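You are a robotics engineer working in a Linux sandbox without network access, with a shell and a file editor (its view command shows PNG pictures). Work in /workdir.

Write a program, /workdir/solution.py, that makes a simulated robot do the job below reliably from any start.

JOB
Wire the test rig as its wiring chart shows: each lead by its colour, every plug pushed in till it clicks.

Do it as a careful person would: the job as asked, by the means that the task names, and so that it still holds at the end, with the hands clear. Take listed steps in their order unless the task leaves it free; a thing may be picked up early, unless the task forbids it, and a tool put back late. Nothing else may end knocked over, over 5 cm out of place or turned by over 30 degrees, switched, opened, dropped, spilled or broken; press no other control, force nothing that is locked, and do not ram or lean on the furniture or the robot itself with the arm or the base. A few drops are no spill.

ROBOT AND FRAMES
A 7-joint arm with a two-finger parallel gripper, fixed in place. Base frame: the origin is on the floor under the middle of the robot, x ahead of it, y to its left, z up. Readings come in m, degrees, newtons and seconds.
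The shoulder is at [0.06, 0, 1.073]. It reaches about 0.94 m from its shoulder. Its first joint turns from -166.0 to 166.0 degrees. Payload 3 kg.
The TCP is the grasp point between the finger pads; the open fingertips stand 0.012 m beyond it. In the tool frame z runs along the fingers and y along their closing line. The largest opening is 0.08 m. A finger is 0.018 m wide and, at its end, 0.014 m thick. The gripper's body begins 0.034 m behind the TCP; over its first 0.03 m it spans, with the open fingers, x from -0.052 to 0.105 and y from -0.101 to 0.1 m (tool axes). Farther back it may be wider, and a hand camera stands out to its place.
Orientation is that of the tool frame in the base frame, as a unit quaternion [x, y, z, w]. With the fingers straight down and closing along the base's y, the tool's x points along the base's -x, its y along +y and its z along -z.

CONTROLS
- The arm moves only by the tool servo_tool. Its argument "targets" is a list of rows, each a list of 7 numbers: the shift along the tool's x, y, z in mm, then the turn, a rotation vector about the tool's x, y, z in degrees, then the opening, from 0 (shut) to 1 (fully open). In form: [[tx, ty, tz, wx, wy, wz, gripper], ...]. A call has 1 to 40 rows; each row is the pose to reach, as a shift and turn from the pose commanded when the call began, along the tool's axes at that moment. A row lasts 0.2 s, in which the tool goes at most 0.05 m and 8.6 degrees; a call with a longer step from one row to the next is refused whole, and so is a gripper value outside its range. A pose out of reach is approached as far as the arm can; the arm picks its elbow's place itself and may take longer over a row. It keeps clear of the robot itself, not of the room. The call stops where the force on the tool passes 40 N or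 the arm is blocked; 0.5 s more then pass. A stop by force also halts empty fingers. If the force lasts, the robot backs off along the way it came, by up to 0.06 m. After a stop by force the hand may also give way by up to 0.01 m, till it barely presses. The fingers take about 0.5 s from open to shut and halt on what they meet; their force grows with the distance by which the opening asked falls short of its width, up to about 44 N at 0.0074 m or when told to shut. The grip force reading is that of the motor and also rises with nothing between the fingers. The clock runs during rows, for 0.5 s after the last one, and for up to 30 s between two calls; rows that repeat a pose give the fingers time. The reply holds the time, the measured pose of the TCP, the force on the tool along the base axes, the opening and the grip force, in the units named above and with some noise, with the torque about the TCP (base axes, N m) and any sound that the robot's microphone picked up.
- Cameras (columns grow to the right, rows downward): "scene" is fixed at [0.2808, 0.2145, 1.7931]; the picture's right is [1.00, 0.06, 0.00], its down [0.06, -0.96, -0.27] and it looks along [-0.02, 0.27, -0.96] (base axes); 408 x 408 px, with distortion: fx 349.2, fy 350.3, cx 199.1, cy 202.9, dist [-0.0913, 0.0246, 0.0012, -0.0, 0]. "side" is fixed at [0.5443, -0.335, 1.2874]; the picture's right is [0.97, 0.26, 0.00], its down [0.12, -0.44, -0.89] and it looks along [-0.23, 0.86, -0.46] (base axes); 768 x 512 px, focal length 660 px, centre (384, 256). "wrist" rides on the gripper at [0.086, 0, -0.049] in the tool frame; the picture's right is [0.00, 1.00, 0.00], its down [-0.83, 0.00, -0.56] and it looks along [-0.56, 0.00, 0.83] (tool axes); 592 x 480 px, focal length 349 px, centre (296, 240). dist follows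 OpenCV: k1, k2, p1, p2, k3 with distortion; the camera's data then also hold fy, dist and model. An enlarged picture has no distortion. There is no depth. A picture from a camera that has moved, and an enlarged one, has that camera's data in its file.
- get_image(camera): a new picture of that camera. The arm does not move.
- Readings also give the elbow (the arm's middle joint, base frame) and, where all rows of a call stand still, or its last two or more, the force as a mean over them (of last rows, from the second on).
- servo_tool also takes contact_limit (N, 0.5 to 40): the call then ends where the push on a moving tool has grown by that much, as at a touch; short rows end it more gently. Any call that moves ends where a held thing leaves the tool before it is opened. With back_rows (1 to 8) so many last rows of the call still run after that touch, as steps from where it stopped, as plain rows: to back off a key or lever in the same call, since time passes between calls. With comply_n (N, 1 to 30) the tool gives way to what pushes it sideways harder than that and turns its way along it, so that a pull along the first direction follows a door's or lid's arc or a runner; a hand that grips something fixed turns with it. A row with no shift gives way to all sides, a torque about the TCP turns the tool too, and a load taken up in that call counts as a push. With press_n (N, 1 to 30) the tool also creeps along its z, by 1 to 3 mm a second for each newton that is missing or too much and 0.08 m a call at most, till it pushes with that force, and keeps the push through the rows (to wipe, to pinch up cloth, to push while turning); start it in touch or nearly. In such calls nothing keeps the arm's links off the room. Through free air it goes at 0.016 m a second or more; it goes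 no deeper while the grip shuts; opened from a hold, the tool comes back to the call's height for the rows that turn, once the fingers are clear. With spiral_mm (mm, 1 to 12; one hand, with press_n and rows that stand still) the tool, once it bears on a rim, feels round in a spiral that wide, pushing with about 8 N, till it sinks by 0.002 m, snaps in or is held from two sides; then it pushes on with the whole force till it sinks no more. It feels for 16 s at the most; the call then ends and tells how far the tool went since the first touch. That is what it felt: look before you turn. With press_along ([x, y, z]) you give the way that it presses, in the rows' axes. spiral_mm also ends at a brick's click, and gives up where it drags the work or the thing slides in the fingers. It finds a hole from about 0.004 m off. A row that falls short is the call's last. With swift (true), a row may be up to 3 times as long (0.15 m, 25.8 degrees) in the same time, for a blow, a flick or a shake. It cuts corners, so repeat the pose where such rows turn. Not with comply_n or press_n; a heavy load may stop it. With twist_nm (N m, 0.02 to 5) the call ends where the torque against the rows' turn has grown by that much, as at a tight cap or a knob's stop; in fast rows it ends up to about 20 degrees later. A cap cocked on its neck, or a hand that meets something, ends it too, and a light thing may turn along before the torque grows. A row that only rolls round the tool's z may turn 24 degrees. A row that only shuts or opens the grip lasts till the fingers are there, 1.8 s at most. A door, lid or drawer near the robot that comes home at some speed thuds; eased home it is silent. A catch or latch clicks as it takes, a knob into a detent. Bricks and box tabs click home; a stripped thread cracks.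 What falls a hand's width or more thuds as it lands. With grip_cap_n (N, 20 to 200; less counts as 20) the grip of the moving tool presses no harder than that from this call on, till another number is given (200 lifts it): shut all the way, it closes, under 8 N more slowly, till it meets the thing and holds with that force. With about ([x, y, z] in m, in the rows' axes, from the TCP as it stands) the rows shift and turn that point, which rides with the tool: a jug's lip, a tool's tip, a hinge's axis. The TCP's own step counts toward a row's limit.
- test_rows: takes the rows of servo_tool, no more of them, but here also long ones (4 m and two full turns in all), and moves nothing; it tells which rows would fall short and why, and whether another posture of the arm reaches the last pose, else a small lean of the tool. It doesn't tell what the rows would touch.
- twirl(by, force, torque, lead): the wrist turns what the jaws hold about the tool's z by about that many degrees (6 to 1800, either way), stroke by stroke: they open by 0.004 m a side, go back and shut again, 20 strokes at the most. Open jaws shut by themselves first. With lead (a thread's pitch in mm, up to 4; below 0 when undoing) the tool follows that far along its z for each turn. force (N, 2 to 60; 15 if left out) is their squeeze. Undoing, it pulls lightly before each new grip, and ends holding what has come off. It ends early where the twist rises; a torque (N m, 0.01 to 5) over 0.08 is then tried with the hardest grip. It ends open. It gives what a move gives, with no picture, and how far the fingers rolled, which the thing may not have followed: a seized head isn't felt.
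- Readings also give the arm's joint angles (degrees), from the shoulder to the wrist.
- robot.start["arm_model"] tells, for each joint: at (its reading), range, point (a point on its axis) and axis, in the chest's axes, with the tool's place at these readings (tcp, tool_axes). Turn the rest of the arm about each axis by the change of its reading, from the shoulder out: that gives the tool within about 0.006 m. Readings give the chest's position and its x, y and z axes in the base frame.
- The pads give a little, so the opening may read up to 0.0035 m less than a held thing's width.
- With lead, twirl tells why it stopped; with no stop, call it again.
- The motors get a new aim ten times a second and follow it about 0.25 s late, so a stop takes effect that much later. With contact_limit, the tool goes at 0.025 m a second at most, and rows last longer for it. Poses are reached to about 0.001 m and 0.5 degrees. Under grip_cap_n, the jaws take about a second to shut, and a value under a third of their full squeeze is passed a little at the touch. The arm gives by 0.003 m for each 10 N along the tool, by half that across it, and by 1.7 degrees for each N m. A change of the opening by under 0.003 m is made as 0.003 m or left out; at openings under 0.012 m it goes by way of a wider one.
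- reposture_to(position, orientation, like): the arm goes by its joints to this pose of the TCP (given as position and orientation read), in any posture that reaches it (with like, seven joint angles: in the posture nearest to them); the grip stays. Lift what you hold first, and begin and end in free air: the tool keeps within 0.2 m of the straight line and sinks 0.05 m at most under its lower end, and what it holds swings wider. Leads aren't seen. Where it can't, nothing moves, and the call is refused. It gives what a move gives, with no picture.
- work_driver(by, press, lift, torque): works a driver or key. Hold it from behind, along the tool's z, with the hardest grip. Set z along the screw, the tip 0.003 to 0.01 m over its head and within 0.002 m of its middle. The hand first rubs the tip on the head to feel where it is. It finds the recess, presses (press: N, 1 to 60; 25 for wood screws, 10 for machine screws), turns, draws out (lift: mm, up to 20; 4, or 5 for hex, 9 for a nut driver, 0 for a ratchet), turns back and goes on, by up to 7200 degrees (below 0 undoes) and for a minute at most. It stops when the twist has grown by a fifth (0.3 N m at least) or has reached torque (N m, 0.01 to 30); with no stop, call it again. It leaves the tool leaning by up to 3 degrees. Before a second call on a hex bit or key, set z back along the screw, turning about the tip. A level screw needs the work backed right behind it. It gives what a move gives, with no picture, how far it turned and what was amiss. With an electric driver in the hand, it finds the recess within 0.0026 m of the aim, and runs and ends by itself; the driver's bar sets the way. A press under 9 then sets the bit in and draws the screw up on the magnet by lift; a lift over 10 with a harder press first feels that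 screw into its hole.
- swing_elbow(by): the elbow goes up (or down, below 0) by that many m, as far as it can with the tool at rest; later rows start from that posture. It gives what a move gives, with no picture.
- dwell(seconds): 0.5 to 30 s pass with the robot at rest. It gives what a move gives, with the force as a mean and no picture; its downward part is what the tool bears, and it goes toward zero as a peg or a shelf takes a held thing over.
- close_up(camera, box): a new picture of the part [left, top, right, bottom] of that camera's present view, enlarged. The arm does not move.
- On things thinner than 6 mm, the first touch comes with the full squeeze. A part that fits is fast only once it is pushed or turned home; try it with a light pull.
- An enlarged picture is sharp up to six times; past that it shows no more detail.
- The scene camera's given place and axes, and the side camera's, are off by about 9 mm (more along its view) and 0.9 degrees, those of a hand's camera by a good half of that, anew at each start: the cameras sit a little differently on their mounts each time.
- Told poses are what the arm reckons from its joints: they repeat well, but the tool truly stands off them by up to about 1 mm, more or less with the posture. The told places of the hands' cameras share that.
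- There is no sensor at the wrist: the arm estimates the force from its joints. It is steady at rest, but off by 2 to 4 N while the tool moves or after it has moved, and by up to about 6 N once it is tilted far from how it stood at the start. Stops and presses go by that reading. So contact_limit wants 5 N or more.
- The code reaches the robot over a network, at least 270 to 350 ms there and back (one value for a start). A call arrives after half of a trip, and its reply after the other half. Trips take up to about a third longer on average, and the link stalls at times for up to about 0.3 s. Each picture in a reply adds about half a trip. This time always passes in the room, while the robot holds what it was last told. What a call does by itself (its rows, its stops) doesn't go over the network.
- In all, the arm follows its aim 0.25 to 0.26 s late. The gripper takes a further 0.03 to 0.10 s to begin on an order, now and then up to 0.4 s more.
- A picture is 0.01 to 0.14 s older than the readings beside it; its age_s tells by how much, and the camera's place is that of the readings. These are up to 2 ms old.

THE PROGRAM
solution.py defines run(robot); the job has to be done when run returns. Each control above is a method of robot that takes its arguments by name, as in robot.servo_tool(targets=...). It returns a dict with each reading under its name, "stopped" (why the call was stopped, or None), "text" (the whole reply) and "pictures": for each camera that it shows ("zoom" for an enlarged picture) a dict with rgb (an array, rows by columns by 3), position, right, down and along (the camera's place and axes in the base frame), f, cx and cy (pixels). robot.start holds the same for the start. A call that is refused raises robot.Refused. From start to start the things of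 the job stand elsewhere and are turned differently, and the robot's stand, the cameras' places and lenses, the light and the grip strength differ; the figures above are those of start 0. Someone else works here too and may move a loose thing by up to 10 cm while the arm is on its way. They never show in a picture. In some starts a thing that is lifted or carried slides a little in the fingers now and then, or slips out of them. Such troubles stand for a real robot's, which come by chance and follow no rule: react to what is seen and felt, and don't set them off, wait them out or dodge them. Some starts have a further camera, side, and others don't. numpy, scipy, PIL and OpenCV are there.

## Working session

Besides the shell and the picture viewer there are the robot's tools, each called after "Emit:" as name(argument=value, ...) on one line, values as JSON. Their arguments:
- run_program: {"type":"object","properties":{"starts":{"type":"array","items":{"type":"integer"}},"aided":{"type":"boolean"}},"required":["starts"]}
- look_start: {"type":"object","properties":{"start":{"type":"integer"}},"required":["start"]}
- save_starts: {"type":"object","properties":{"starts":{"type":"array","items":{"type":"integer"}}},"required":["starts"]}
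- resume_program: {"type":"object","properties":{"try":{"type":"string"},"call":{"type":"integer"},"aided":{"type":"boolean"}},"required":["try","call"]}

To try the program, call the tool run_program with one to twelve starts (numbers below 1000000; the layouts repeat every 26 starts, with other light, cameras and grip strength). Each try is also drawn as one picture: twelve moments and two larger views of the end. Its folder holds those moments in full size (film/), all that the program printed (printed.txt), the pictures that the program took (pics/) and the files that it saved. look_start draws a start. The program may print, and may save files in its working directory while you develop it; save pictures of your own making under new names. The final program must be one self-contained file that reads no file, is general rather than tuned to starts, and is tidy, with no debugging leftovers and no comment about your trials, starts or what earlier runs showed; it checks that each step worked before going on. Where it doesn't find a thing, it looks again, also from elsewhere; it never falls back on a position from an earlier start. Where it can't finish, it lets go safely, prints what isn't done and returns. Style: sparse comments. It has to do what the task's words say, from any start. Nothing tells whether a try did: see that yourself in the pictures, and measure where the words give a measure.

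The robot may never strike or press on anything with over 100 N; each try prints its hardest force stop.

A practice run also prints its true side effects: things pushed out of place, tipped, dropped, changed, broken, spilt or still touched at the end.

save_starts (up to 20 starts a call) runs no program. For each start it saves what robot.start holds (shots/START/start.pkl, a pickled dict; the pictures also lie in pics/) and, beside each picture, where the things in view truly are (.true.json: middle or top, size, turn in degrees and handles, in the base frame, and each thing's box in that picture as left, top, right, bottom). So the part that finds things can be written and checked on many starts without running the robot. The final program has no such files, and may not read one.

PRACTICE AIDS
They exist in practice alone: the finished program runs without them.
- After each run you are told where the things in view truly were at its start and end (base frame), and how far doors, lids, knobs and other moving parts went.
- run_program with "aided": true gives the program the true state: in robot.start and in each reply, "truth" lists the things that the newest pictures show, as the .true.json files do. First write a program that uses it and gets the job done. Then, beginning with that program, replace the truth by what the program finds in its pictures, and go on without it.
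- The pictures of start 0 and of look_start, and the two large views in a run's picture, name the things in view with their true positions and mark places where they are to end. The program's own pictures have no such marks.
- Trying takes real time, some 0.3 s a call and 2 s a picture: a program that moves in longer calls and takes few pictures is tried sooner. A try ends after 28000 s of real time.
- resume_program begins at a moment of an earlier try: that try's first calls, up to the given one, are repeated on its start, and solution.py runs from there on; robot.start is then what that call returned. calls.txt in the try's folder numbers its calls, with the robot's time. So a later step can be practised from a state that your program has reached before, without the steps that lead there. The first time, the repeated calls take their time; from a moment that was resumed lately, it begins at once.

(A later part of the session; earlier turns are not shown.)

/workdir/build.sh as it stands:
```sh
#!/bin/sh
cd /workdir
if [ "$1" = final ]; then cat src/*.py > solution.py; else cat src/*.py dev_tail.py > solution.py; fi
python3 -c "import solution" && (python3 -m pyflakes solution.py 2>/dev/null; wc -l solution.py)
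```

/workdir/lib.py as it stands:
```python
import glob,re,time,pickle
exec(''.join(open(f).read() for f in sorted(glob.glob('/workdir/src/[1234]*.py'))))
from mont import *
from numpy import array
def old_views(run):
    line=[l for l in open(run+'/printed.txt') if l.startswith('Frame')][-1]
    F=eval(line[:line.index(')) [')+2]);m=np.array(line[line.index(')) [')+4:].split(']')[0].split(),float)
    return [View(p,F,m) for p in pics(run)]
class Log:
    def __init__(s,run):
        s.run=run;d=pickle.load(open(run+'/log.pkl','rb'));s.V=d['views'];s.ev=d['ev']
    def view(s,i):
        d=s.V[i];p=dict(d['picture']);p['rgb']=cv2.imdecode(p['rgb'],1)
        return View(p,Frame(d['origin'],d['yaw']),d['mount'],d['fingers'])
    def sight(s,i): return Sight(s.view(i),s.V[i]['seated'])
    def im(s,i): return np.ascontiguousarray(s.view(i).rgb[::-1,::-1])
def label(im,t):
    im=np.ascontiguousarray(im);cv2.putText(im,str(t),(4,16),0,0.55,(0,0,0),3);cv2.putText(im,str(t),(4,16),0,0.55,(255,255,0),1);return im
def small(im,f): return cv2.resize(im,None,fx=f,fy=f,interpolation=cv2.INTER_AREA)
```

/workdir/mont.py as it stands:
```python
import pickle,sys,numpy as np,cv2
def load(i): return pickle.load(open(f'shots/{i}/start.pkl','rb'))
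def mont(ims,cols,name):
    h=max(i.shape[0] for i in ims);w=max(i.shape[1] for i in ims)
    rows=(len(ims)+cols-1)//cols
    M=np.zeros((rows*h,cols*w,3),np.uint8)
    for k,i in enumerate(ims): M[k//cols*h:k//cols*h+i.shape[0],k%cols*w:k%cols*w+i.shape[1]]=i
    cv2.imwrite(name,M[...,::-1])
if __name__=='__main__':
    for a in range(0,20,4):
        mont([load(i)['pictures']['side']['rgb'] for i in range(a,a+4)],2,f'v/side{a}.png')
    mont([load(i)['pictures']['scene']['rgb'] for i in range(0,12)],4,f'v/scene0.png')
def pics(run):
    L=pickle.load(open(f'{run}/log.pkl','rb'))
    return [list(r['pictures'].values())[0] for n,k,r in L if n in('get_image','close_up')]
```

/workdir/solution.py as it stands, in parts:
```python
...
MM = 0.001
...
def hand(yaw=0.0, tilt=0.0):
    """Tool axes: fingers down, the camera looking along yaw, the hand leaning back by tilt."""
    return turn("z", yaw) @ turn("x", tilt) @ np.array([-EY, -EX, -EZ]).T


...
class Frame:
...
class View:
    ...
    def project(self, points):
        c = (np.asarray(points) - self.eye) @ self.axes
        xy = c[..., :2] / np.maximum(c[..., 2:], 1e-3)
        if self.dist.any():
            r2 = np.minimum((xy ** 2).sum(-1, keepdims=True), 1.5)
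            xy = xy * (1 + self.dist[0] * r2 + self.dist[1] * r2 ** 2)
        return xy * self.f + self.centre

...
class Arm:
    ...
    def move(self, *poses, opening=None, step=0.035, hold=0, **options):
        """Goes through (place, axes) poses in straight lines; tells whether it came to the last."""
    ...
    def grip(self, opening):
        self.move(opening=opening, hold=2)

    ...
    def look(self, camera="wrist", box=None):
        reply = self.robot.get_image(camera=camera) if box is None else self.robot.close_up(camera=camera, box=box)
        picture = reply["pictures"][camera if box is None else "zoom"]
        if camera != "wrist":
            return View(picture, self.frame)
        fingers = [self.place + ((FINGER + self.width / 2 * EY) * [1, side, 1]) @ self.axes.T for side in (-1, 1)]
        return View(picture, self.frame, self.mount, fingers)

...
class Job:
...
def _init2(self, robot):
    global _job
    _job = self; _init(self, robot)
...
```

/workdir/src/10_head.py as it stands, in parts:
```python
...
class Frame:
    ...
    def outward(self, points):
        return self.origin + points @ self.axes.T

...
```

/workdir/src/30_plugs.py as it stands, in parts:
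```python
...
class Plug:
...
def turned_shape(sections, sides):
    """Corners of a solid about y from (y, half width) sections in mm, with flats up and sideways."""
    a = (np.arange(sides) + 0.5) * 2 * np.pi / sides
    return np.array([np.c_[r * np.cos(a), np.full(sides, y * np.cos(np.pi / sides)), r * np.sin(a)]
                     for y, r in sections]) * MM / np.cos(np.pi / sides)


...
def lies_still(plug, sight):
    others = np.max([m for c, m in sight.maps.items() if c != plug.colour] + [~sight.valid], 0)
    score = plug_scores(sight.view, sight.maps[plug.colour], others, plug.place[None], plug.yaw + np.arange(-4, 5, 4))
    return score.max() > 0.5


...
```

```bash
cd /workdir; cut -c1-260 runs/007_start0/trace.txt | sed -n 1,45p; grep -n "\[168" runs/007_start0/trace.txt | head -3
```

```text
   3 t6 study_chart [321.8, -59.8, 360.1] F [-0.8, -1.9, 2.5] w 80.0  
[2-4] study_chart () -> (blue, yellow, blue, yellow, white, green, orange, white, green, orange, red, red)
[0-16] measure_rig () -> None
[16-20] survey (, (blue, yellow, white, green, orange, red)) -> ((<green [416.3, -96.2, 6.5] yaw -18.0 pitch 0.0 s 1.00>, <green [366.5, -82.2, 6.5] yaw -12.0 pitch 0.0 s 1.00>, <orange [478.6, -52.1, 6.5] yaw -24.0 pitch 0.0 s 1.00>, <red [652.2, -70.5, 6.5] 
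[16-20] next_plug () -> (<orange [525.3, -73.7, 6.5] yaw -24.0 pitch 0.0 s 1.00>, 9)
[24-24] place_plug (<orange [525.3, -73.7, 6.5] yaw -24.0 pitch 0.0 s 1.00>, (v10, v11)) -> <orange [523.8, -76.2, 7.3] yaw -24.9 pitch -0.9 s 0.99>
[24-24] plan_grasp (<orange [523.8, -76.2, 7.3] yaw -24.9 pitch -0.9 s 0.99>, 9, arr(929, 3), arr(929,), set(), , ()) -> <G [522.3, -79.4, 14.6] yaw -25 tilt 12 open 26 entry [0.0, 0.0, 0.0] cost 0.05>
   25 t43 approach [522.2, -79.8, 110.0] F [-0.1, -0.4, 1.2] w 80.0  
[26-26] lies_still (<orange [523.8, -76.2, 7.3] yaw -24.9 pitch -0.9 s 0.99>, v12) -> True
[26-26] plan_grasp (<orange [523.7, -76.1, 7.2] yaw -24.9 pitch -0.7 s 1.00>, 9, arr(994, 3), arr(994,), set(), , ()) -> <G [522.2, -79.3, 14.6] yaw -25 tilt 12 open 26 entry [0.0, 0.0, 0.0] cost 0.03>
[20-26] approach (, <orange [525.3, -73.7, 6.5] yaw -24.0 pitch 0.0 s 1.00>, 9) -> (<orange [523.7, -76.1, 7.2] yaw -24.9 pitch -0.7 s 1.00>, <G [522.2, -79.3, 14.6] yaw -25 tilt 12 open 26 entry [0.0, 0.0, 0.0] cost 0.03>)
   27 t45 take [517.0, -90.7, 73.0] F [-0.8, 0.0, 1.4] w 26.2  
   28 t47 take [521.1, -82.9, 29.6] F [-1.1, -2.3, 0.8] w 26.2  
   29 t49 take [521.9, -79.4, 14.5] F [-1.8, -1.1, 2.2] w 26.2  
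   30 t51 take [521.9, -79.4, 14.5] F [-1.9, -1.2, 2.2] w 11.8  
[26-30] take (, <G [522.2, -79.3, 14.6] yaw -25 tilt 12 open 26 entry [0.0, 0.0, 0.0] cost 0.03>) -> True
   32 t54 connect [528.4, -57.2, 49.4] F [-1.3, 0.4, 2.2] w 11.8  
   34 t56 connect [528.4, -31.4, 49.8] F [-1.3, -1.1, 0.2] w 11.8  
   35 t59 connect [528.1, -24.8, 49.8] F [-1.6, -3.2, 0.2] w 11.8  stopped in row 10: the force on the tool changed b
   36 t62 connect [528.4, -22.0, 49.8] F [0.0, -19.7, 6.0] w 11.8  
   37 t64 connect [528.5, -17.8, 49.9] F [-0.5, -29.9, 8.2] w 11.8 snap 
[20-37] connect (, <orange [525.3, -73.7, 6.5] yaw -24.0 pitch 0.0 s 1.00>, 9) -> True
   38 t67 let_go [528.5, -17.9, 49.9] F [-1.4, -1.8, 0.5] w 21.9  
   39 t68 let_go [527.4, -23.3, 108.3] F [-0.5, 0.1, 0.9] w 21.9  
[39-41] survey (, (orange)) -> ((<orange [480.3, -46.5, 6.5] yaw -6.0 pitch 0.0 s 0.98>), {})
[39-41] next_plug () -> (<orange [480.3, -46.5, 6.5] yaw -6.0 pitch 0.0 s 0.98>, 6)
[45-45] place_plug (<orange [480.3, -46.5, 6.5] yaw -6.0 pitch 0.0 s 0.98>, (v16, v17)) -> <orange [479.0, -49.6, 7.7] yaw -3.7 pitch -0.3 s 0.99>
[45-45] plan_grasp (<orange [479.0, -49.6, 7.7] yaw -3.7 pitch -0.3 s 0.99>, 6, arr(330, 3), arr(330,), {9}, , ()) -> <G [478.8, -53.0, 14.6] yaw -4 tilt 12 open 26 entry [0.0, 0.0, 0.0] cost 0.01>
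   46 t80 approach [478.9, -53.6, 110.1] F [-0.2, -2.2, 0.0] w 80.0  
[47-47] lies_still (<orange [479.0, -49.6, 7.7] yaw -3.7 pitch -0.3 s 0.99>, v18) -> True
[47-47] plan_grasp (<orange [478.8, -49.6, 7.8] yaw -3.5 pitch 0.0 s 0.97>, 6, arr(324, 3), arr(324,), {9}, , ()) -> <G [478.6, -53.1, 14.6] yaw -4 tilt 12 open 26 entry [0.0, 0.0, 0.0] cost 0.00>
[41-47] approach (, <orange [480.3, -46.5, 6.5] yaw -6.0 pitch 0.0 s 0.98>, 6) -> (<orange [478.8, -49.6, 7.8] yaw -3.5 pitch 0.0 s 0.97>, <G [478.6, -53.1, 14.6] yaw -4 tilt 12 open 26 entry [0.0, 0.0, 0.0] cost 0.00>)
   48 t82 take [477.9, -66.0, 73.0] F [-0.4, -0.8, 1.6] w 26.2  
   49 t84 take [479.4, -56.5, 29.8] F [-0.5, -1.1, 0.7] w 26.2  
   50 t86 take [479.1, -53.1, 14.4] F [-1.1, -0.9, 1.5] w 26.2  
   51 t88 take [478.9, -53.1, 14.4] F [-1.0, -1.0, 1.6] w 11.8  
[47-51] take (, <G [478.6, -53.1, 14.6] yaw -4 tilt 12 open 26 entry [0.0, 0.0, 0.0] cost 0.00>) -> True
   53 t92 connect [336.2, -56.9, 48.7] F [-1.1, 0.2, 1.1] w 11.8  
   55 t95 connect [335.9, -31.5, 49.3] F [-0.3, -1.4, 0.7] w 11.8  
   56 t97 connect [336.2, -24.4, 49.4] F [1.2, -6.7, 2.7] w 11.8  
   57 t100 connect [336.5, -18.6, 49.4] F [1.1, -14.3, 7.2] w 12.0 snap 
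[41-57] connect (, <orange [480.3, -46.5, 6.5] yaw -6.0 pitch 0.0 s 0.98>, 6) -> True
   58 t102 let_go [336.5, -18.6, 49.4] F [-1.7, -1.0, 1.8] w 22.1  
   59 t104 let_go [336.1, -28.6, 107.9] F [-1.1, -0.6, 0.6] w 22.1  
[59-63] survey (, (blue, yellow, white, green, red)) -> ((<green [416.6, -96.5, 6.5] yaw -18.0 pitch 0.0 s 1.00>, <red [652.3, -70.2, 6.5] yaw -18.0 pitch 0.0 s 1.00>, <red [601.8, -57.6, 6.5] yaw -12.0 pitch 0.0 s 1.00>, <blue [-27.1, -92.7, 6.5] yaw 30.0 pit
153:[168-174] approach (, <blue [20.1, -53.3, 6.5] yaw 18.0 pitch 0.0 s 1.00>, 2) -> (<blue [19.8, -52.3, 7.6] yaw 19.3 pitch -1.4 s 0.98>, <G [21.0, -55.6, 14.6] yaw 19 tilt 12 open 26 entry [7.0, -21.0, 0.0] cost 1.66>)
160:[168-179] connect (, <blue [20.1, -53.3, 6.5] yaw 18.0 pitch 0.0 s 1.00>, 2) -> False
```

View /workdir/runs/007_start0/film.png

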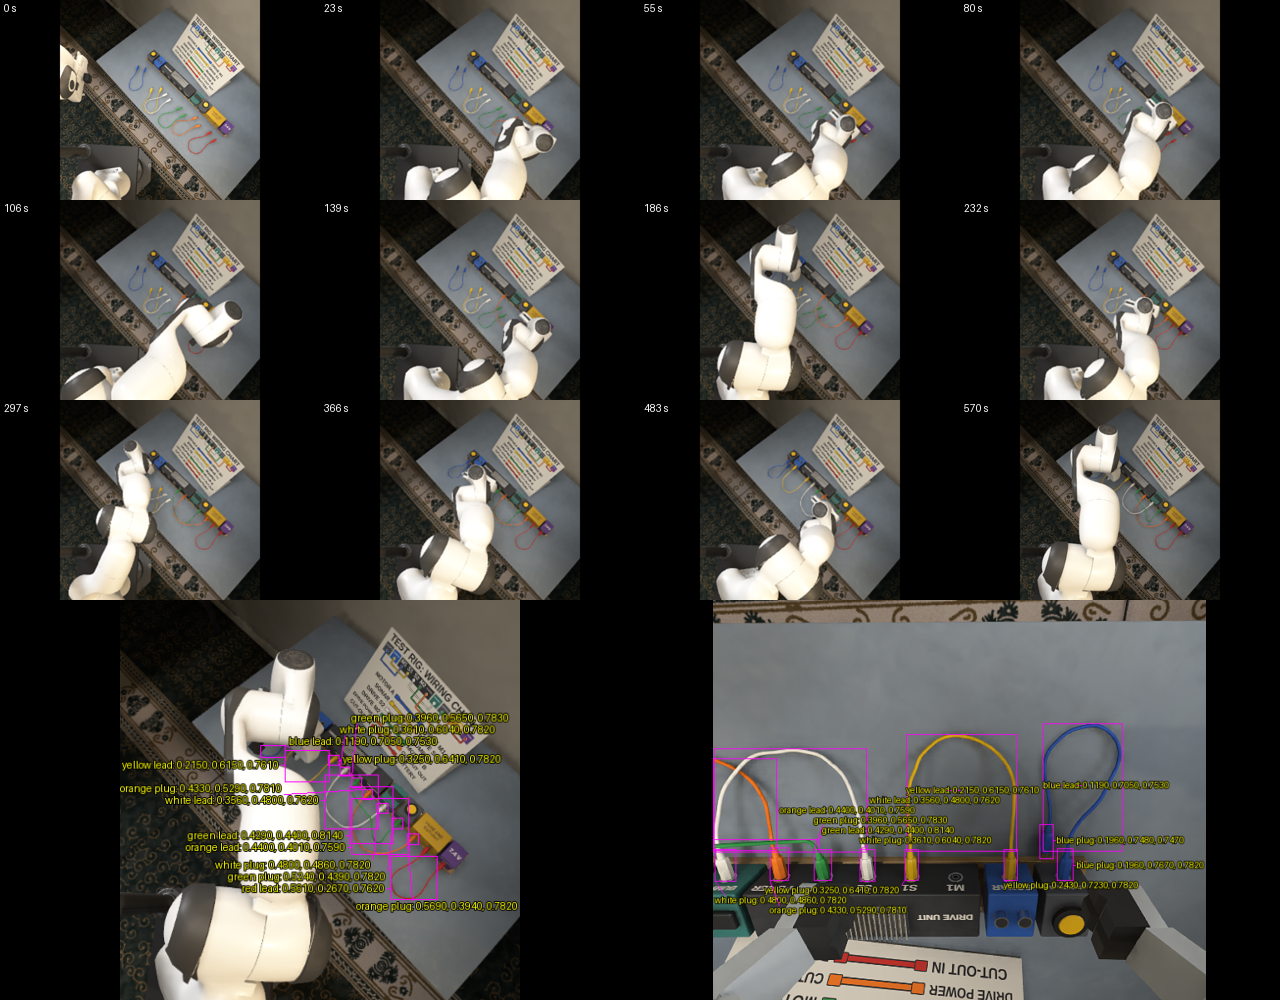

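```bash
cd /workdir; cat > tr.sh <<'EOF'
#!/bin/sh
# tr.sh run from to
python3 - "$@" <<'PY'
import sys,re
run,a,b=sys.argv[1],int(sys.argv[2]),int(sys.argv[3])
for l in open(f'/workdir/runs/{run}/trace.txt'):
    m=re.match(r'\s*\[?(\d+)(?:-(\d+))?',l)
    if not m: print(l[:200].rstrip());continue
    n=int(m[2] or m[1])
    if a<=n<=b and not re.search(r'\] (survey|approach|lies_still.*True)',l):
        if '->' in l:
            h,t=l.split('->',1);l=h.split('(')[0]+' '.join(re.findall(r'v\d+',h))+' ->'+t
        print(l.replace(', ',' ')[:250].rstrip())
PY
EOF
chmod +x tr.sh; ./tr.sh 007_start0 166 192; grep -n "stopped\|snap" runs/007_start0/trace.txt | cut -c1-110; grep "place_plug" runs/007_start0/trace.txt | sed 's/.*(v/v/' | cut -c1-100
```

```text
   166 t307 let_go [0.4 -28.2 107.8] F [-0.4 -0.5 0.7] w 21.9
[166-168] next_plug  -> (<blue [20.1 -53.3 6.5] yaw 18.0 pitch 0.0 s 1.00> 2)
[172-172] place_plug v55 v56 -> <blue [19.8 -52.3 7.5] yaw 19.5 pitch -1.6 s 0.97>
[172-172] plan_grasp  -> <G [21.0 -55.6 14.6] yaw 19 tilt 12 open 26 entry [7.0 -21.0 0.0] cost 1.53>
   173 t318 approach [21.3 -55.1 110.3] F [-1.6 0.8 1.0] w 80.0
[174-174] plan_grasp  -> <G [21.0 -55.6 14.6] yaw 19 tilt 12 open 26 entry [7.0 -21.0 0.0] cost 1.66>
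   175 t320 take [32.9 -87.9 73.3] F [-1.4 -0.7 0.9] w 26.1
   176 t322 take [29.7 -78.9 30.0] F [-1.0 -0.3 1.1] w 26.1
   177 t324 take [27.8 -76.3 14.8] F [0.6 -1.8 0.7] w 26.1
   178 t327 take [21.6 -55.6 14.0] F [-1.0 -1.7 0.0] w 26.1
   179 t328 take [21.6 -55.8 14.2] F [-0.9 -1.8 0.1] w 5.0
[174-179] take  -> False
[168-179] connect  -> False
   180 t329 let_go [21.7 -55.8 14.3] F [-0.6 -1.3 0.2] w 21.8
   181 t332 let_go [28.1 -74.2 107.6] F [-2.7 -1.4 -0.8] w 21.9
[181-183] next_plug  -> (<blue [13.2 -28.6 6.5] yaw 0.0 pitch 0.0 s 1.00> 2)
[187-187] place_plug v59 v60 -> <blue [13.4 -27.9 7.5] yaw -1.1 pitch -1.3 s 0.85>
[187-187] plan_grasp  -> None
[183-187] connect  -> False
   188 t341 let_go [68.5 -47.4 116.4] F [-0.3 -1.2 -1.9] w 79.8
   189 t342 let_go [68.5 -47.4 116.4] F [-0.4 -1.2 -1.9] w 79.8
[189-191] next_plug  -> (<blue [13.3 -29.3 6.5] yaw 0.0 pitch 0.0 s 1.00> 2)
19:   35 t59 connect [528.1, -24.8, 49.8] F [-1.6, -3.2, 0.2] w 11.8  stopped in row 10: the force on the tool
21:   37 t64 connect [528.5, -17.8, 49.9] F [-0.5, -29.9, 8.2] w 11.8 snap 
41:   57 t100 connect [336.5, -18.6, 49.4] F [1.1, -14.3, 7.2] w 12.0 snap 
61:   79 t142 connect [580.3, -18.6, 50.1] F [-0.4, -11.7, 4.5] w 11.8 snap 
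81:   99 t174 connect [644.5, -18.1, 50.1] F [-1.6, -11.5, 3.9] w 12.0 snap 
100:   120 t212 connect [464.2, -27.3, 49.4] F [0.9, -1.8, 2.0] w 11.8  stopped in row 5: the force on the too
101:   121 t216 connect [464.6, -17.9, 50.0] F [0.2, -10.3, 2.3] w 11.8 snap stopped in row 5: it sank and bea
115:   134 t237 take [371.5, -78.3, 16.9] F [-1.1, -0.1, 2.2] w 25.9  stopped in row 9: the force on the tool 
120:   140 t247 connect [284.1, -27.2, 50.8] F [-0.6, -1.9, 2.2] w 11.5  stopped in row 9: the force on the to
121:   141 t263 connect [284.2, -21.3, 54.6] F [-0.5, -9.8, 0.5] w 11.5  stopped in row 5: it sank and bears a
122:   142 t265 connect [284.2, -18.7, 52.8] F [1.0, -15.7, 7.3] w 11.5 snap 
142:   164 t304 connect [0.1, -17.5, 50.4] F [1.9, -11.0, 1.4] w 11.8 snap 
195:   215 t386 connect [180.2, -17.6, 49.7] F [3.3, -13.2, 5.0] w 11.8 snap 
215:   235 t420 connect [64.0, -17.6, 49.5] F [3.7, -11.0, 4.9] w 12.0 snap 
234:   254 t453 connect [232.3, -30.5, 48.4] F [-0.4, -1.1, 1.1] w 11.8  stopped in row 9: the force on the to
235:   255 t456 connect [232.3, -17.6, 49.7] F [0.3, -10.5, 2.2] w 11.8 snap stopped in row 5: it sank and bea
254:   274 t488 connect [399.5, -33.3, 49.4] F [-2.1, -1.9, 0.7] w 12.0  stopped in row 6: the force on the to
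255:   275 t491 connect [400.1, -20.1, 50.8] F [-0.7, -9.5, 2.0] w 11.8 snap stopped in row 5: it sank and bea
v10, v11)) -> <orange [523.8, -76.2, 7.3] yaw -24.9 pitch -0.9 s 0.99>
v16, v17)) -> <orange [479.0, -49.6, 7.7] yaw -3.7 pitch -0.3 s 0.99>
v23, v24)) -> <red [601.6, -56.7, 6.9] yaw -15.0 pitch 0.1 s 1.00>
v29, v30)) -> <red [653.0, -69.4, 8.1] yaw -17.1 pitch 0.4 s 1.00>
v36, v37)) -> <green [416.2, -95.7, 7.7] yaw -16.6 pitch 0.4 s 1.00>
v42, v43)) -> <green [369.3, -75.5, 7.8] yaw 28.1 pitch 0.1 s 1.00>
v49, v50)) -> <blue [-27.5, -91.9, 6.7] yaw 29.7 pitch -0.2 s 0.95>
v55, v56)) -> <blue [19.8, -52.3, 7.5] yaw 19.5 pitch -1.6 s 0.97>
v59, v60)) -> <blue [13.4, -27.9, 7.5] yaw -1.1 pitch -1.3 s 0.85>
v62, v63)) -> <blue [13.4, -27.9, 7.5] yaw -1.2 pitch -0.9 s 0.85>
v65, v66)) -> <yellow [194.5, -82.7, 7.9] yaw 22.0 pitch -0.7 s 1.00>
v71, v72)) -> <yellow [111.6, -80.7, 8.2] yaw 20.2 pitch -0.1 s 1.00>
v77, v78)) -> <white [238.0, -82.3, 8.6] yaw -15.1 pitch 1.4 s 0.87>
v83, v84)) -> <white [292.5, -82.6, 8.5] yaw -20.7 pitch -0.1 s 0.76>
v89, v90)) -> <blue [13.5, -27.9, 7.4] yaw -1.2 pitch -0.5 s 0.86>
v92, v93)) -> <blue [13.5, -27.9, 7.6] yaw -0.9 pitch -0.2 s 0.85>
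v95, v96)) -> <blue [13.6, -27.9, 7.8] yaw -0.9 pitch -0.9 s 0.85>
v98, v99)) -> <blue [13.6, -28.0, 7.5] yaw -0.8 pitch 0.2 s 0.82>
v101, v102)) -> <blue [13.6, -28.2, 8.1] yaw -1.1 pitch -0.9 s 0.83>
v104, v105)) -> <blue [13.6, -28.0, 7.7] yaw -1.1 pitch -0.7 s 0.85>
```

```bash
cd /workdir && cat > show.py <<'EOF'
from lib import *
import sys
L=Log('runs/'+sys.argv[1]);f=float(sys.argv[2])
ids=[i for i,v in enumerate(L.V) if v['box']] if sys.argv[3]=='z' else [int(a) for a in sys.argv[3:]]
ims=[label(small(L.im(i),f),f'v{i} c{L.V[i]["call"]}') for i in ids]
mont(ims,min(len(ims),max(1,1800//ims[0].shape[1])),'v/a.png')
EOF
python3 show.py 007_start0 0.45 z; python3 -c "
from lib import *
L=Log('runs/007_start0');print(L.view(13).rgb.shape,L.view(13).f,L.V[14]['truth'])"
```

```text
(480, 592, 3) [1032. 1032.] [{'name': 'blue lead', 'centre': [0.121, 0.631, 0.743], 'corners': [[0.116, 0.711, 0.746], [0.079, 0.588, 0.742], [0.136, 0.579, 0.742], [0.166, 0.697, 0.746]], 'top_z': 0.747}, {'name': 'blue plug', 'centre': [0.122, 0.732, 0.746], 'size': [0.013, 0.013, 0.048], 'yaw': -16.0, 'tilt': 90, 'foot_top_z': [0.74, 0.753]}, {'name': 'blue plug', 'centre': [0.172, 0.718, 0.746], 'size': [0.013, 0.013, 0.048], 'yaw': -16.0, 'tilt': 90, 'foot_top_z': [0.74, 0.753]}, {'name': 'yellow lead', 'centre': [0.228, 0.485, 0.743], 'corners': [[0.217, 0.554, 0.746], [0.187, 0.443, 0.742], [0.244, 0.431, 0.742], [0.277, 0.561, 0.746]], 'top_z': 0.747}, {'name': 'yellow plug', 'centre': [0.224, 0.577, 0.746], 'size': [0.013, 0.013, 0.052], 'yaw': -17.0, 'tilt': 90, 'foot_top_z': [0.74, 0.753]}, {'name': 'yellow plug', 'centre': [0.286, 0.583, 0.746], 'size': [0.013, 0.013, 0.052], 'yaw': -23.0, 'tilt': 90, 'foot_top_z': [0.74, 0.753]}, {'name': 'white lead', 'centre': [0.244, 0.477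, 0.745], 'corners': [[0.188, 0.477, 0.743], [0.225, 0.424, 0.746], [0.32, 0.498, 0.746], [0.295, 0.537, 0.748]], 'top_z': 0.748}, {'name': 'white plug', 'centre': [0.316, 0.548, 0.747], 'size': [0.013, 0.013, 0.052], 'yaw': -61.0, 'tilt': 87, 'foot_top_z': [0.739, 0.755]}, {'name': 'white plug', 'centre': [0.34, 0.512, 0.746], 'size': [0.013, 0.013, 0.052], 'yaw': -56.0, 'tilt': 90, 'foot_top_z': [0.74, 0.753]}, {'name': 'green lead', 'centre': [0.335, 0.389, 0.743], 'corners': [[0.279, 0.391, 0.742], [0.314, 0.336, 0.742], [0.413, 0.405, 0.746], [0.388, 0.449, 0.746]], 'top_z': 0.747}, {'name': 'green plug', 'centre': [0.407, 0.46, 0.746], 'size': [0.013, 0.013, 0.048], 'yaw': -59.0, 'tilt': 90, 'foot_top_z': [0.74, 0.753]}, {'name': 'green plug', 'centre': [0.433, 0.415, 0.746], 'size': [0.013, 0.013, 0.048], 'yaw': -62.0, 'tilt': 90, 'foot_top_z': [0.74, 0.753]}, {'name': 'orange lead', 'centre': [0.451, 0.322, 0.753], 'corners': [[0.396, 0.318, 0.742], [0.433, 0.269, 0.748], [0.526, 0.35, 0.781], [0.489, 0.389, 0.747]], 'top_z': 0.782}, {'name': 'orange plug', 'centre': [0.507, 0.401, 0.747], 'size': [0.013, 0.013, 0.048], 'yaw': -57.0, 'tilt': 90, 'foot_top_z': [0.74, 0.754]}, {'name': 'orange plug', 'centre': [0.541, 0.366, 0.781], 'size': [0.013, 0.013, 0.048], 'yaw': -45.0, 'tilt': 90, 'foot_top_z': [0.775, 0.788]}, {'name': 'red lead', 'centre': [0.52, 0.24, 0.743], 'corners': [[0.466, 0.252, 0.742], [0.499, 0.191, 0.742], [0.598, 0.256, 0.746], [0.572, 0.301, 0.746]], 'top_z': 0.747}]
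```

View /workdir/v/a.png

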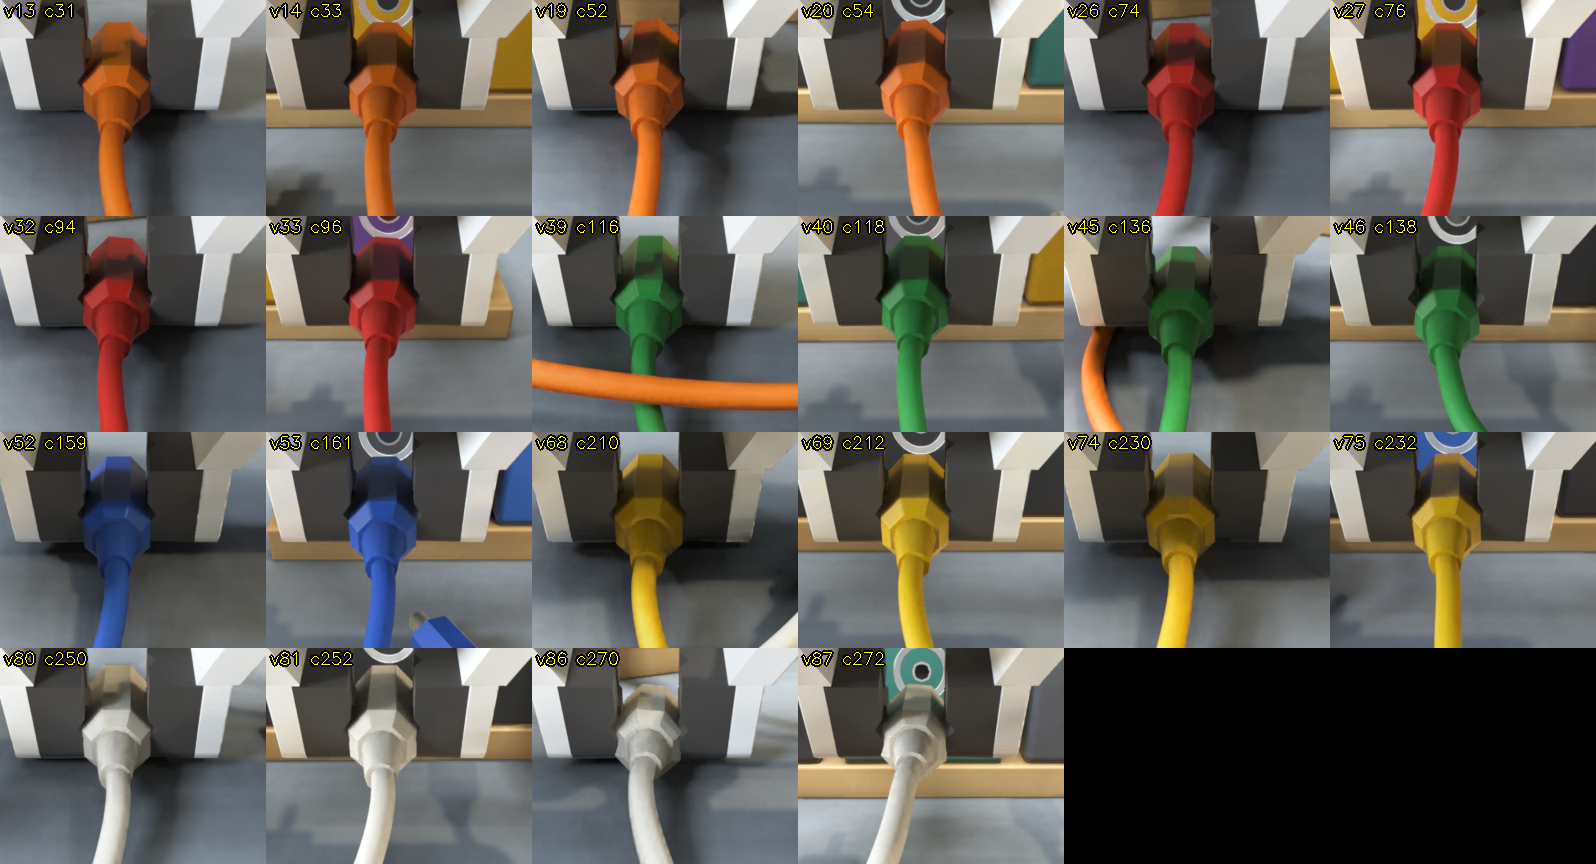

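```bash
cd /workdir && python3 show.py 007_start0 0.72 41 44 47 48 54 55 57 58 85 106 107 108; ./tr.sh 007_start0 262 276
```

```text
[263-263] place_plug v83 v84 -> <white [292.5 -82.6 8.5] yaw -20.7 pitch -0.1 s 0.76>
[263-263] plan_grasp  -> <G [291.4 -85.7 14.6] yaw -21 tilt 12 open 26 entry [-4.0 -11.0 0.0] cost 1.37>
   264 t471 approach [292.8 -85.3 109.1] F [-2.1 -1.9 -0.7] w 79.7
[265-265] plan_grasp  -> <G [290.1 -86.6 15.4] yaw -36 tilt 21 open 26 entry [0.0 0.0 0.0] cost 1.60>
   266 t474 take [278.4 -104.3 71.5] F [-0.6 -0.8 0.4] w 25.6
   267 t475 take [287.1 -90.8 30.5] F [-0.4 -0.9 0.9] w 25.6
   268 t478 take [291.3 -86.9 15.4] F [-0.7 -1.0 1.1] w 25.6
   269 t479 take [291.1 -86.9 15.5] F [-0.8 -0.9 1.1] w 12.0
[265-269] take  -> True
   271 t483 connect [400.0 -62.5 49.0] F [-1.4 -0.8 1.1] w 12.0
   273 t486 connect [399.8 -36.2 48.8] F [-1.6 -1.7 0.4] w 12.0
   274 t488 connect [399.5 -33.3 49.4] F [-2.1 -1.9 0.7] w 12.0  stopped in row 6: the force on the tool changed by
   275 t491 connect [400.1 -20.1 50.8] F [-0.7 -9.5 2.0] w 11.8 snap stopped in row 5: it sank and bears again or is h
[259-275] connect  -> True
   276 t492 let_go [399.9 -20.2 50.9] F [-2.2 -1.9 -0.6] w 21.8Traceback (most recent call last):
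  File "/workdir/show.py", line 5, in <module>
    ims=[label(small(L.im(i),f),f'v{i} c{L.V[i]["call"]}') for i in ids]
                     ~~~~^^^
  File "/workdir/lib.py", line 16, in im
    def im(s,i): return np.ascontiguousarray(s.view(i).rgb[::-1,::-1])
                                             ~~~~~~^^^
  File "/workdir/lib.py", line 13, in view
    d=s.V[i];p=dict(d['picture']);p['rgb']=cv2.imdecode(p['rgb'],1)
      ~~~^^^
IndexError: list index out of range
```

View /workdir/v/a.png

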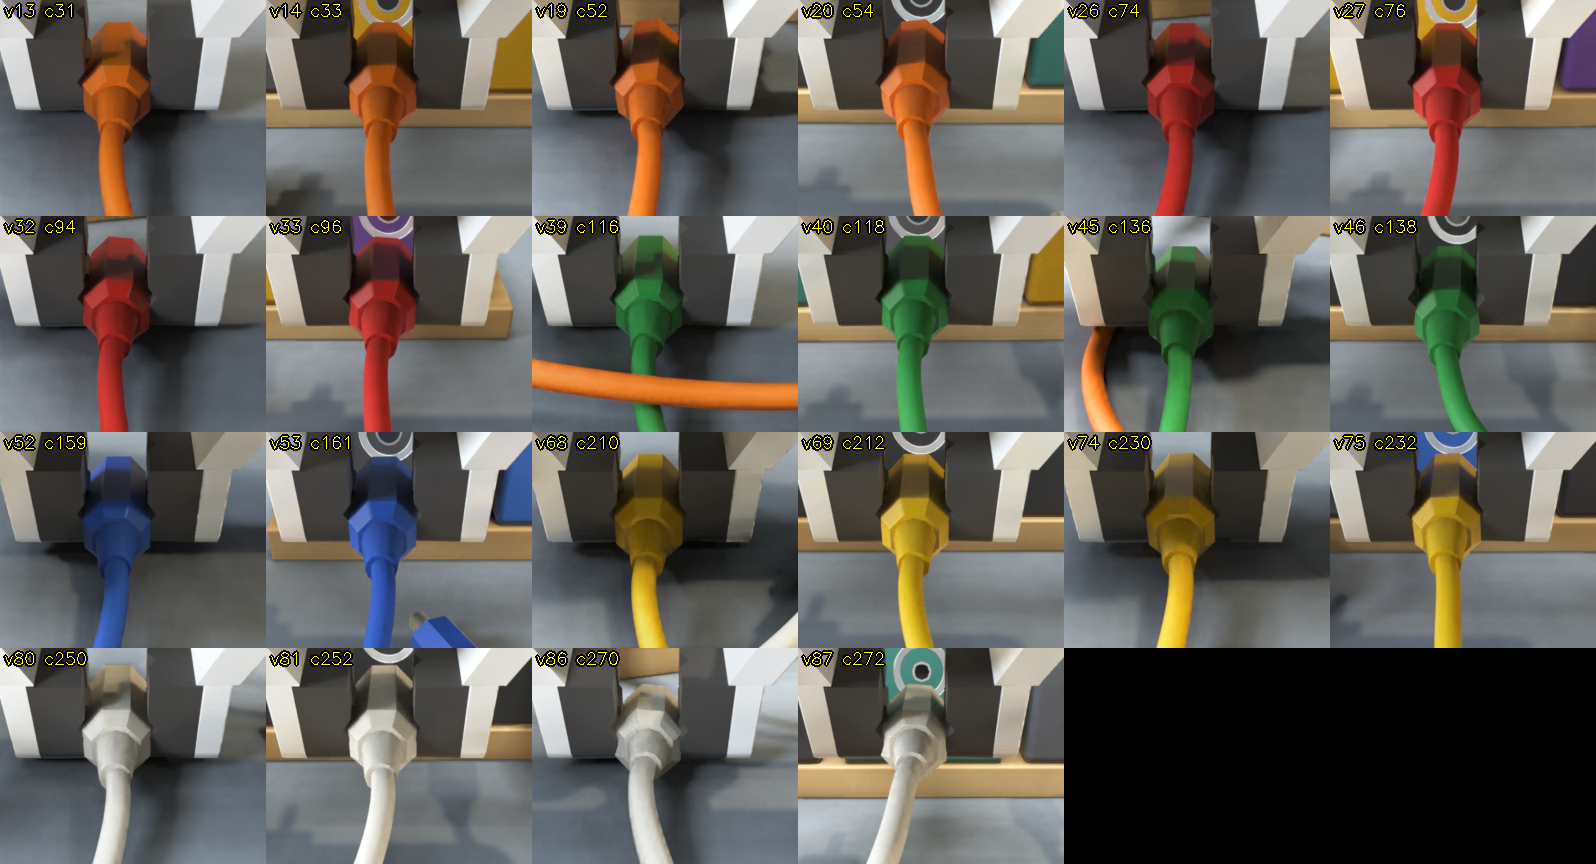

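```bash
cd /workdir && python3 show.py 007_start0 0.72 41 44 47 54 55 57 58 85 106 107 && echo ok
```

```text
ok
```

View /workdir/v/a.png

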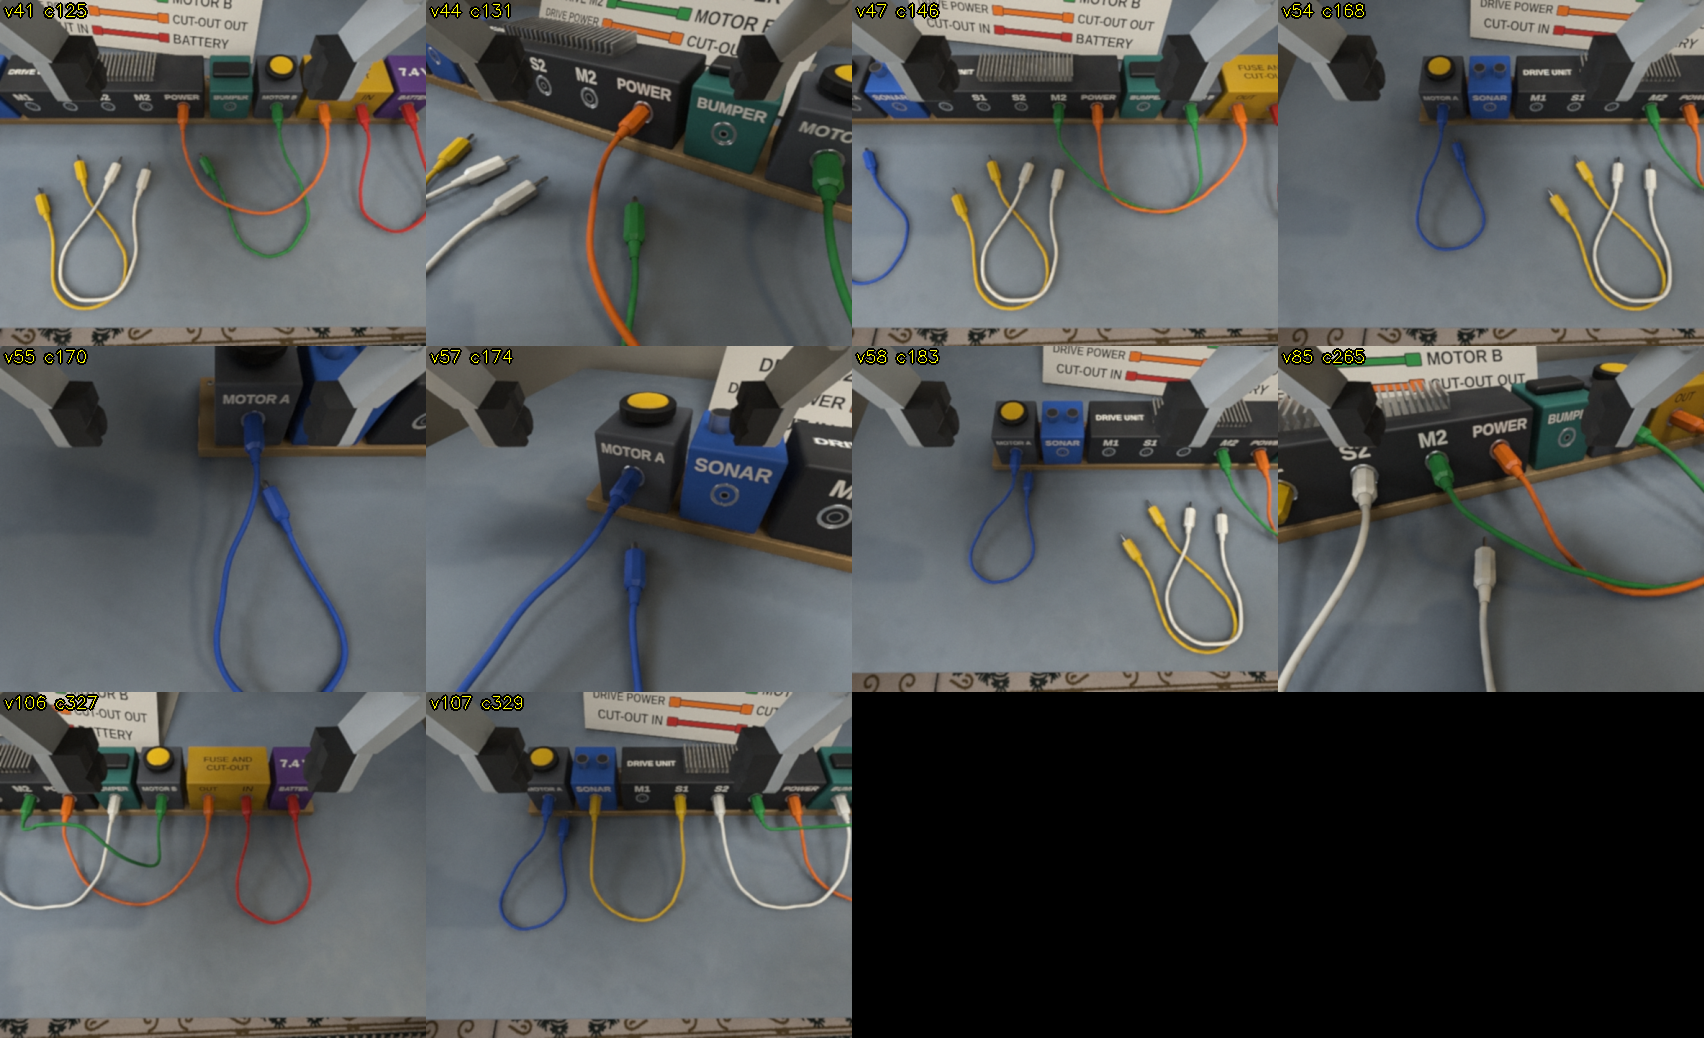

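```bash
cd /workdir && cat > resume.py <<'EOF'
# resume.py run call [extra.py]: builds solution.py so that it carries on from that call
import sys,pickle,os,numpy as np
run,call=sys.argv[1],int(sys.argv[2])
os.system('./build.sh')
V=pickle.load(open(f'runs/{run}/log.pkl','rb'))['views']
v=([v for v in V if v['call']>call] or V[-1:])[0]
s=f'''
def _init3(self, robot):
    robot.start.setdefault('arm_model', {{'point': [[0.06, 0, 0]]}}); robot.n = {call}
    _init2(self, robot)
    self.arm.frame = Frame(np.array({v['origin'].tolist()}), {float(v['yaw'])}); self.arm.mount = np.array({v['mount'].tolist()})
    self.seated = set({sorted(v['seated'])})
    self.chart = 'blue yellow blue yellow white green orange white green orange red red'.split()
Job.__init__ = _init3
Job.spot_rig = lambda self: self.arm.frame
Job.measure_rig = lambda self: None
'''
open('solution.py','a').write(s+(open(sys.argv[3]).read() if len(sys.argv)>3 else ''))
EOF
cat > /tmp/x.py <<'EOF'
def _run(robot):
    job=Job(robot);arm=job.arm
    axes=hand(19.3,12);place=np.array([21,-55.6,14.6])*MM;entry=place+np.array([7.3,-20.8,0])*MM
    c=arm.look('side').project(np.array([0.02,-0.09,0.02]));box=[int(c[0]-75),int(c[1]-50),int(c[0]+75),int(c[1]+50)]
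    def pics(): arm.look();arm.look('side',box)
    arm.move((entry-0.06*axes[:,2],axes),opening=0.026,hold=2);pics()
    arm.move((entry-0.016*axes[:,2],axes),step=0.012);pics()
    arm.move((entry,axes),step=0.002,contact_limit=6);pics()
    arm.move(((place+entry)/2,axes),step=0.003,contact_limit=7);pics()
    arm.move((place,axes),step=0.003,contact_limit=7);pics()
    arm.grip(0);pics()
EOF
python3 resume.py 007_start0 173 /tmp/x.py
```

```text
1047 solution.py
```

Emit:
resume_program(try="007_start0", call=173, aided=true)

```text
start 0: the program ran to its end; ended at 335 s after 19 calls; force stops 0; side effects: rig blue b is still touched; rig blue lead is still touched; picture: runs/008_start0/film.png
truly, at the start (base frame, m): blue lead middle [0.121, 0.631, 0.743]; blue plug middle [0.122, 0.732, 0.746], turned -16.0 degrees; blue plug middle [0.172, 0.718, 0.746], turned -16.0 degrees; yellow lead middle [0.228, 0.485, 0.743]; yellow plug middle [0.224, 0.577, 0.746], turned -17.0 degrees; yellow plug middle [0.286, 0.583, 0.746], turned -23.0 degrees; white lead middle [0.244, 0.477, 0.745]; white plug middle [0.316, 0.548, 0.747], turned -61.0 degrees; white plug middle [0.34, 0.512, 0.746], turned -56.0 degrees; green lead middle [0.335, 0.389, 0.743]; green plug middle [0.407, 0.46, 0.746], turned -59.0 degrees; green plug middle [0.433, 0.415, 0.746], turned -62.0 degrees; orange lead middle [0.423, 0.343, 0.743]; orange plug middle [0.506, 0.402, 0.746], turned -70.0 degrees; orange plug middle [0.522, 0.353, 0.746], turned -70.0 degrees; red lead middle [0.52, 0.24, 0.743]
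truly, at the end (base frame, m): blue lead middle [0.119, 0.707, 0.751]; blue plug middle [0.196, 0.767, 0.782], turned -45.0 degrees; blue plug middle [0.192, 0.741, 0.747], turned -37.0 degrees; yellow lead middle [0.228, 0.485, 0.743]; yellow plug middle [0.224, 0.577, 0.746], turned -17.0 degrees; yellow plug middle [0.286, 0.583, 0.746], turned -23.0 degrees; white lead middle [0.244, 0.477, 0.745]; white plug middle [0.316, 0.548, 0.747], turned -61.0 degrees; white plug middle [0.34, 0.512, 0.746], turned -56.0 degrees; green lead middle [0.412, 0.432, 0.761]; green plug middle [0.396, 0.566, 0.782], turned -45.0 degrees; green plug middle [0.524, 0.439, 0.782], turned -45.0 degrees; orange lead middle [0.436, 0.407, 0.761]; orange plug middle [0.433, 0.529, 0.781], turned -44.0 degrees; orange plug middle [0.569, 0.394, 0.782], turned -45.0 degrees; red lead middle [0.561, 0.267, 0.762]
seated 7 fails cpu 1 real 25
```

```bash
cd /workdir; python3 - <<'EOF'
from lib import *
L=Log('runs/008_start0')
a=[label(small(L.im(i),.6),i) for i in (1,3,5,7,9)]
b=[cv2.resize(L.view(i).rgb,(355,237),interpolation=cv2.INTER_AREA) for i in (2,4,6,8,10)]
mont(a+b,5,'v/a.png')
for i in (2,4,6,8,10,12):
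    d=L.V[i];F=Frame(d['origin'],d['yaw'])
    print([(((t['centre']-F.origin)@F.axes*1000).round(0).tolist(),t['yaw']+45) for t in d['truth'] if t['name']=='blue plug'])
EOF
```

```text
[([1.0, -14.0, 41.0], 0.0), ([20.0, -52.0, 6.0], 19.0)]
[([1.0, -14.0, 41.0], 0.0), ([20.0, -52.0, 6.0], 19.0)]
[([1.0, -14.0, 41.0], 0.0), ([20.0, -52.0, 6.0], 19.0)]
[([1.0, -14.0, 41.0], 0.0), ([22.0, -44.0, 6.0], 8.0)]
[([1.0, -14.0, 41.0], 0.0), ([23.0, -37.0, 5.0], -15.0)]
[([1.0, -14.0, 41.0], 0.0), ([16.0, -35.0, 6.0], 8.0)]
```

View /workdir/v/a.png

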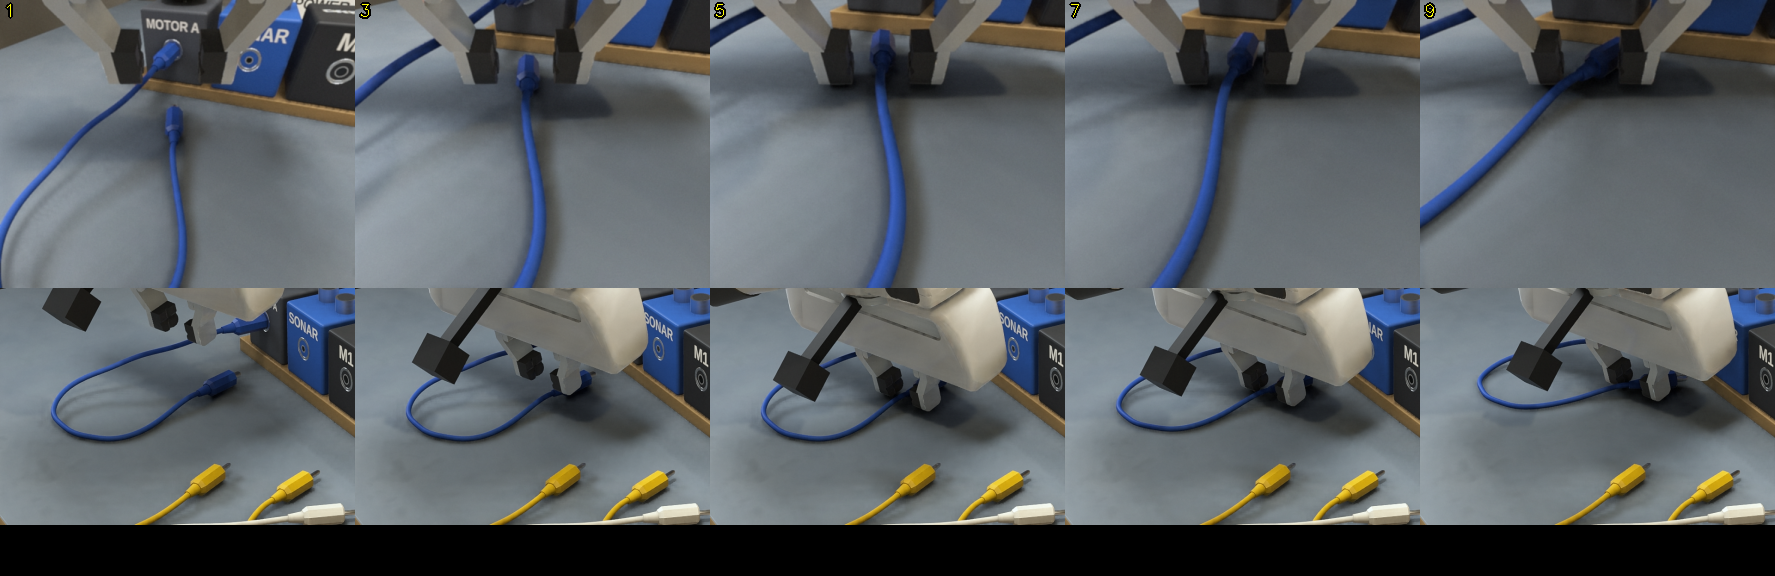

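```bash
cd /workdir && cat > t3.py <<'EOF'
from lib import *
from scipy.optimize import minimize
L=Log('runs/007_start0')
ims=[]
for i in (27,69,81):
    v=L.view(i);d=L.V[i]
    p=Plug('x',d['place']+np.array([0,0.0035,-0.0075]),0,0)
    S=turned_shape([(14,6.5),(-11.2,6.5),(-14,4.2),(-24,2.6)],8)
    im=cv2.resize(v.rgb,None,fx=2,fy=2,interpolation=cv2.INTER_CUBIC)
    im=np.clip((im/255.)**.7*255,0,255).astype(np.uint8)
    for u in v.project(p.outward(S.reshape(-1,3))): cv2.circle(im,tuple((u*2+.5).round().astype(int)),2,(0,255,255),-1)
    ims.append(im[::-1,::-1][0:760,250:800])
mont(ims,3,'v/a.png')
EOF
python3 t3.py
```

```text
(no output)
```

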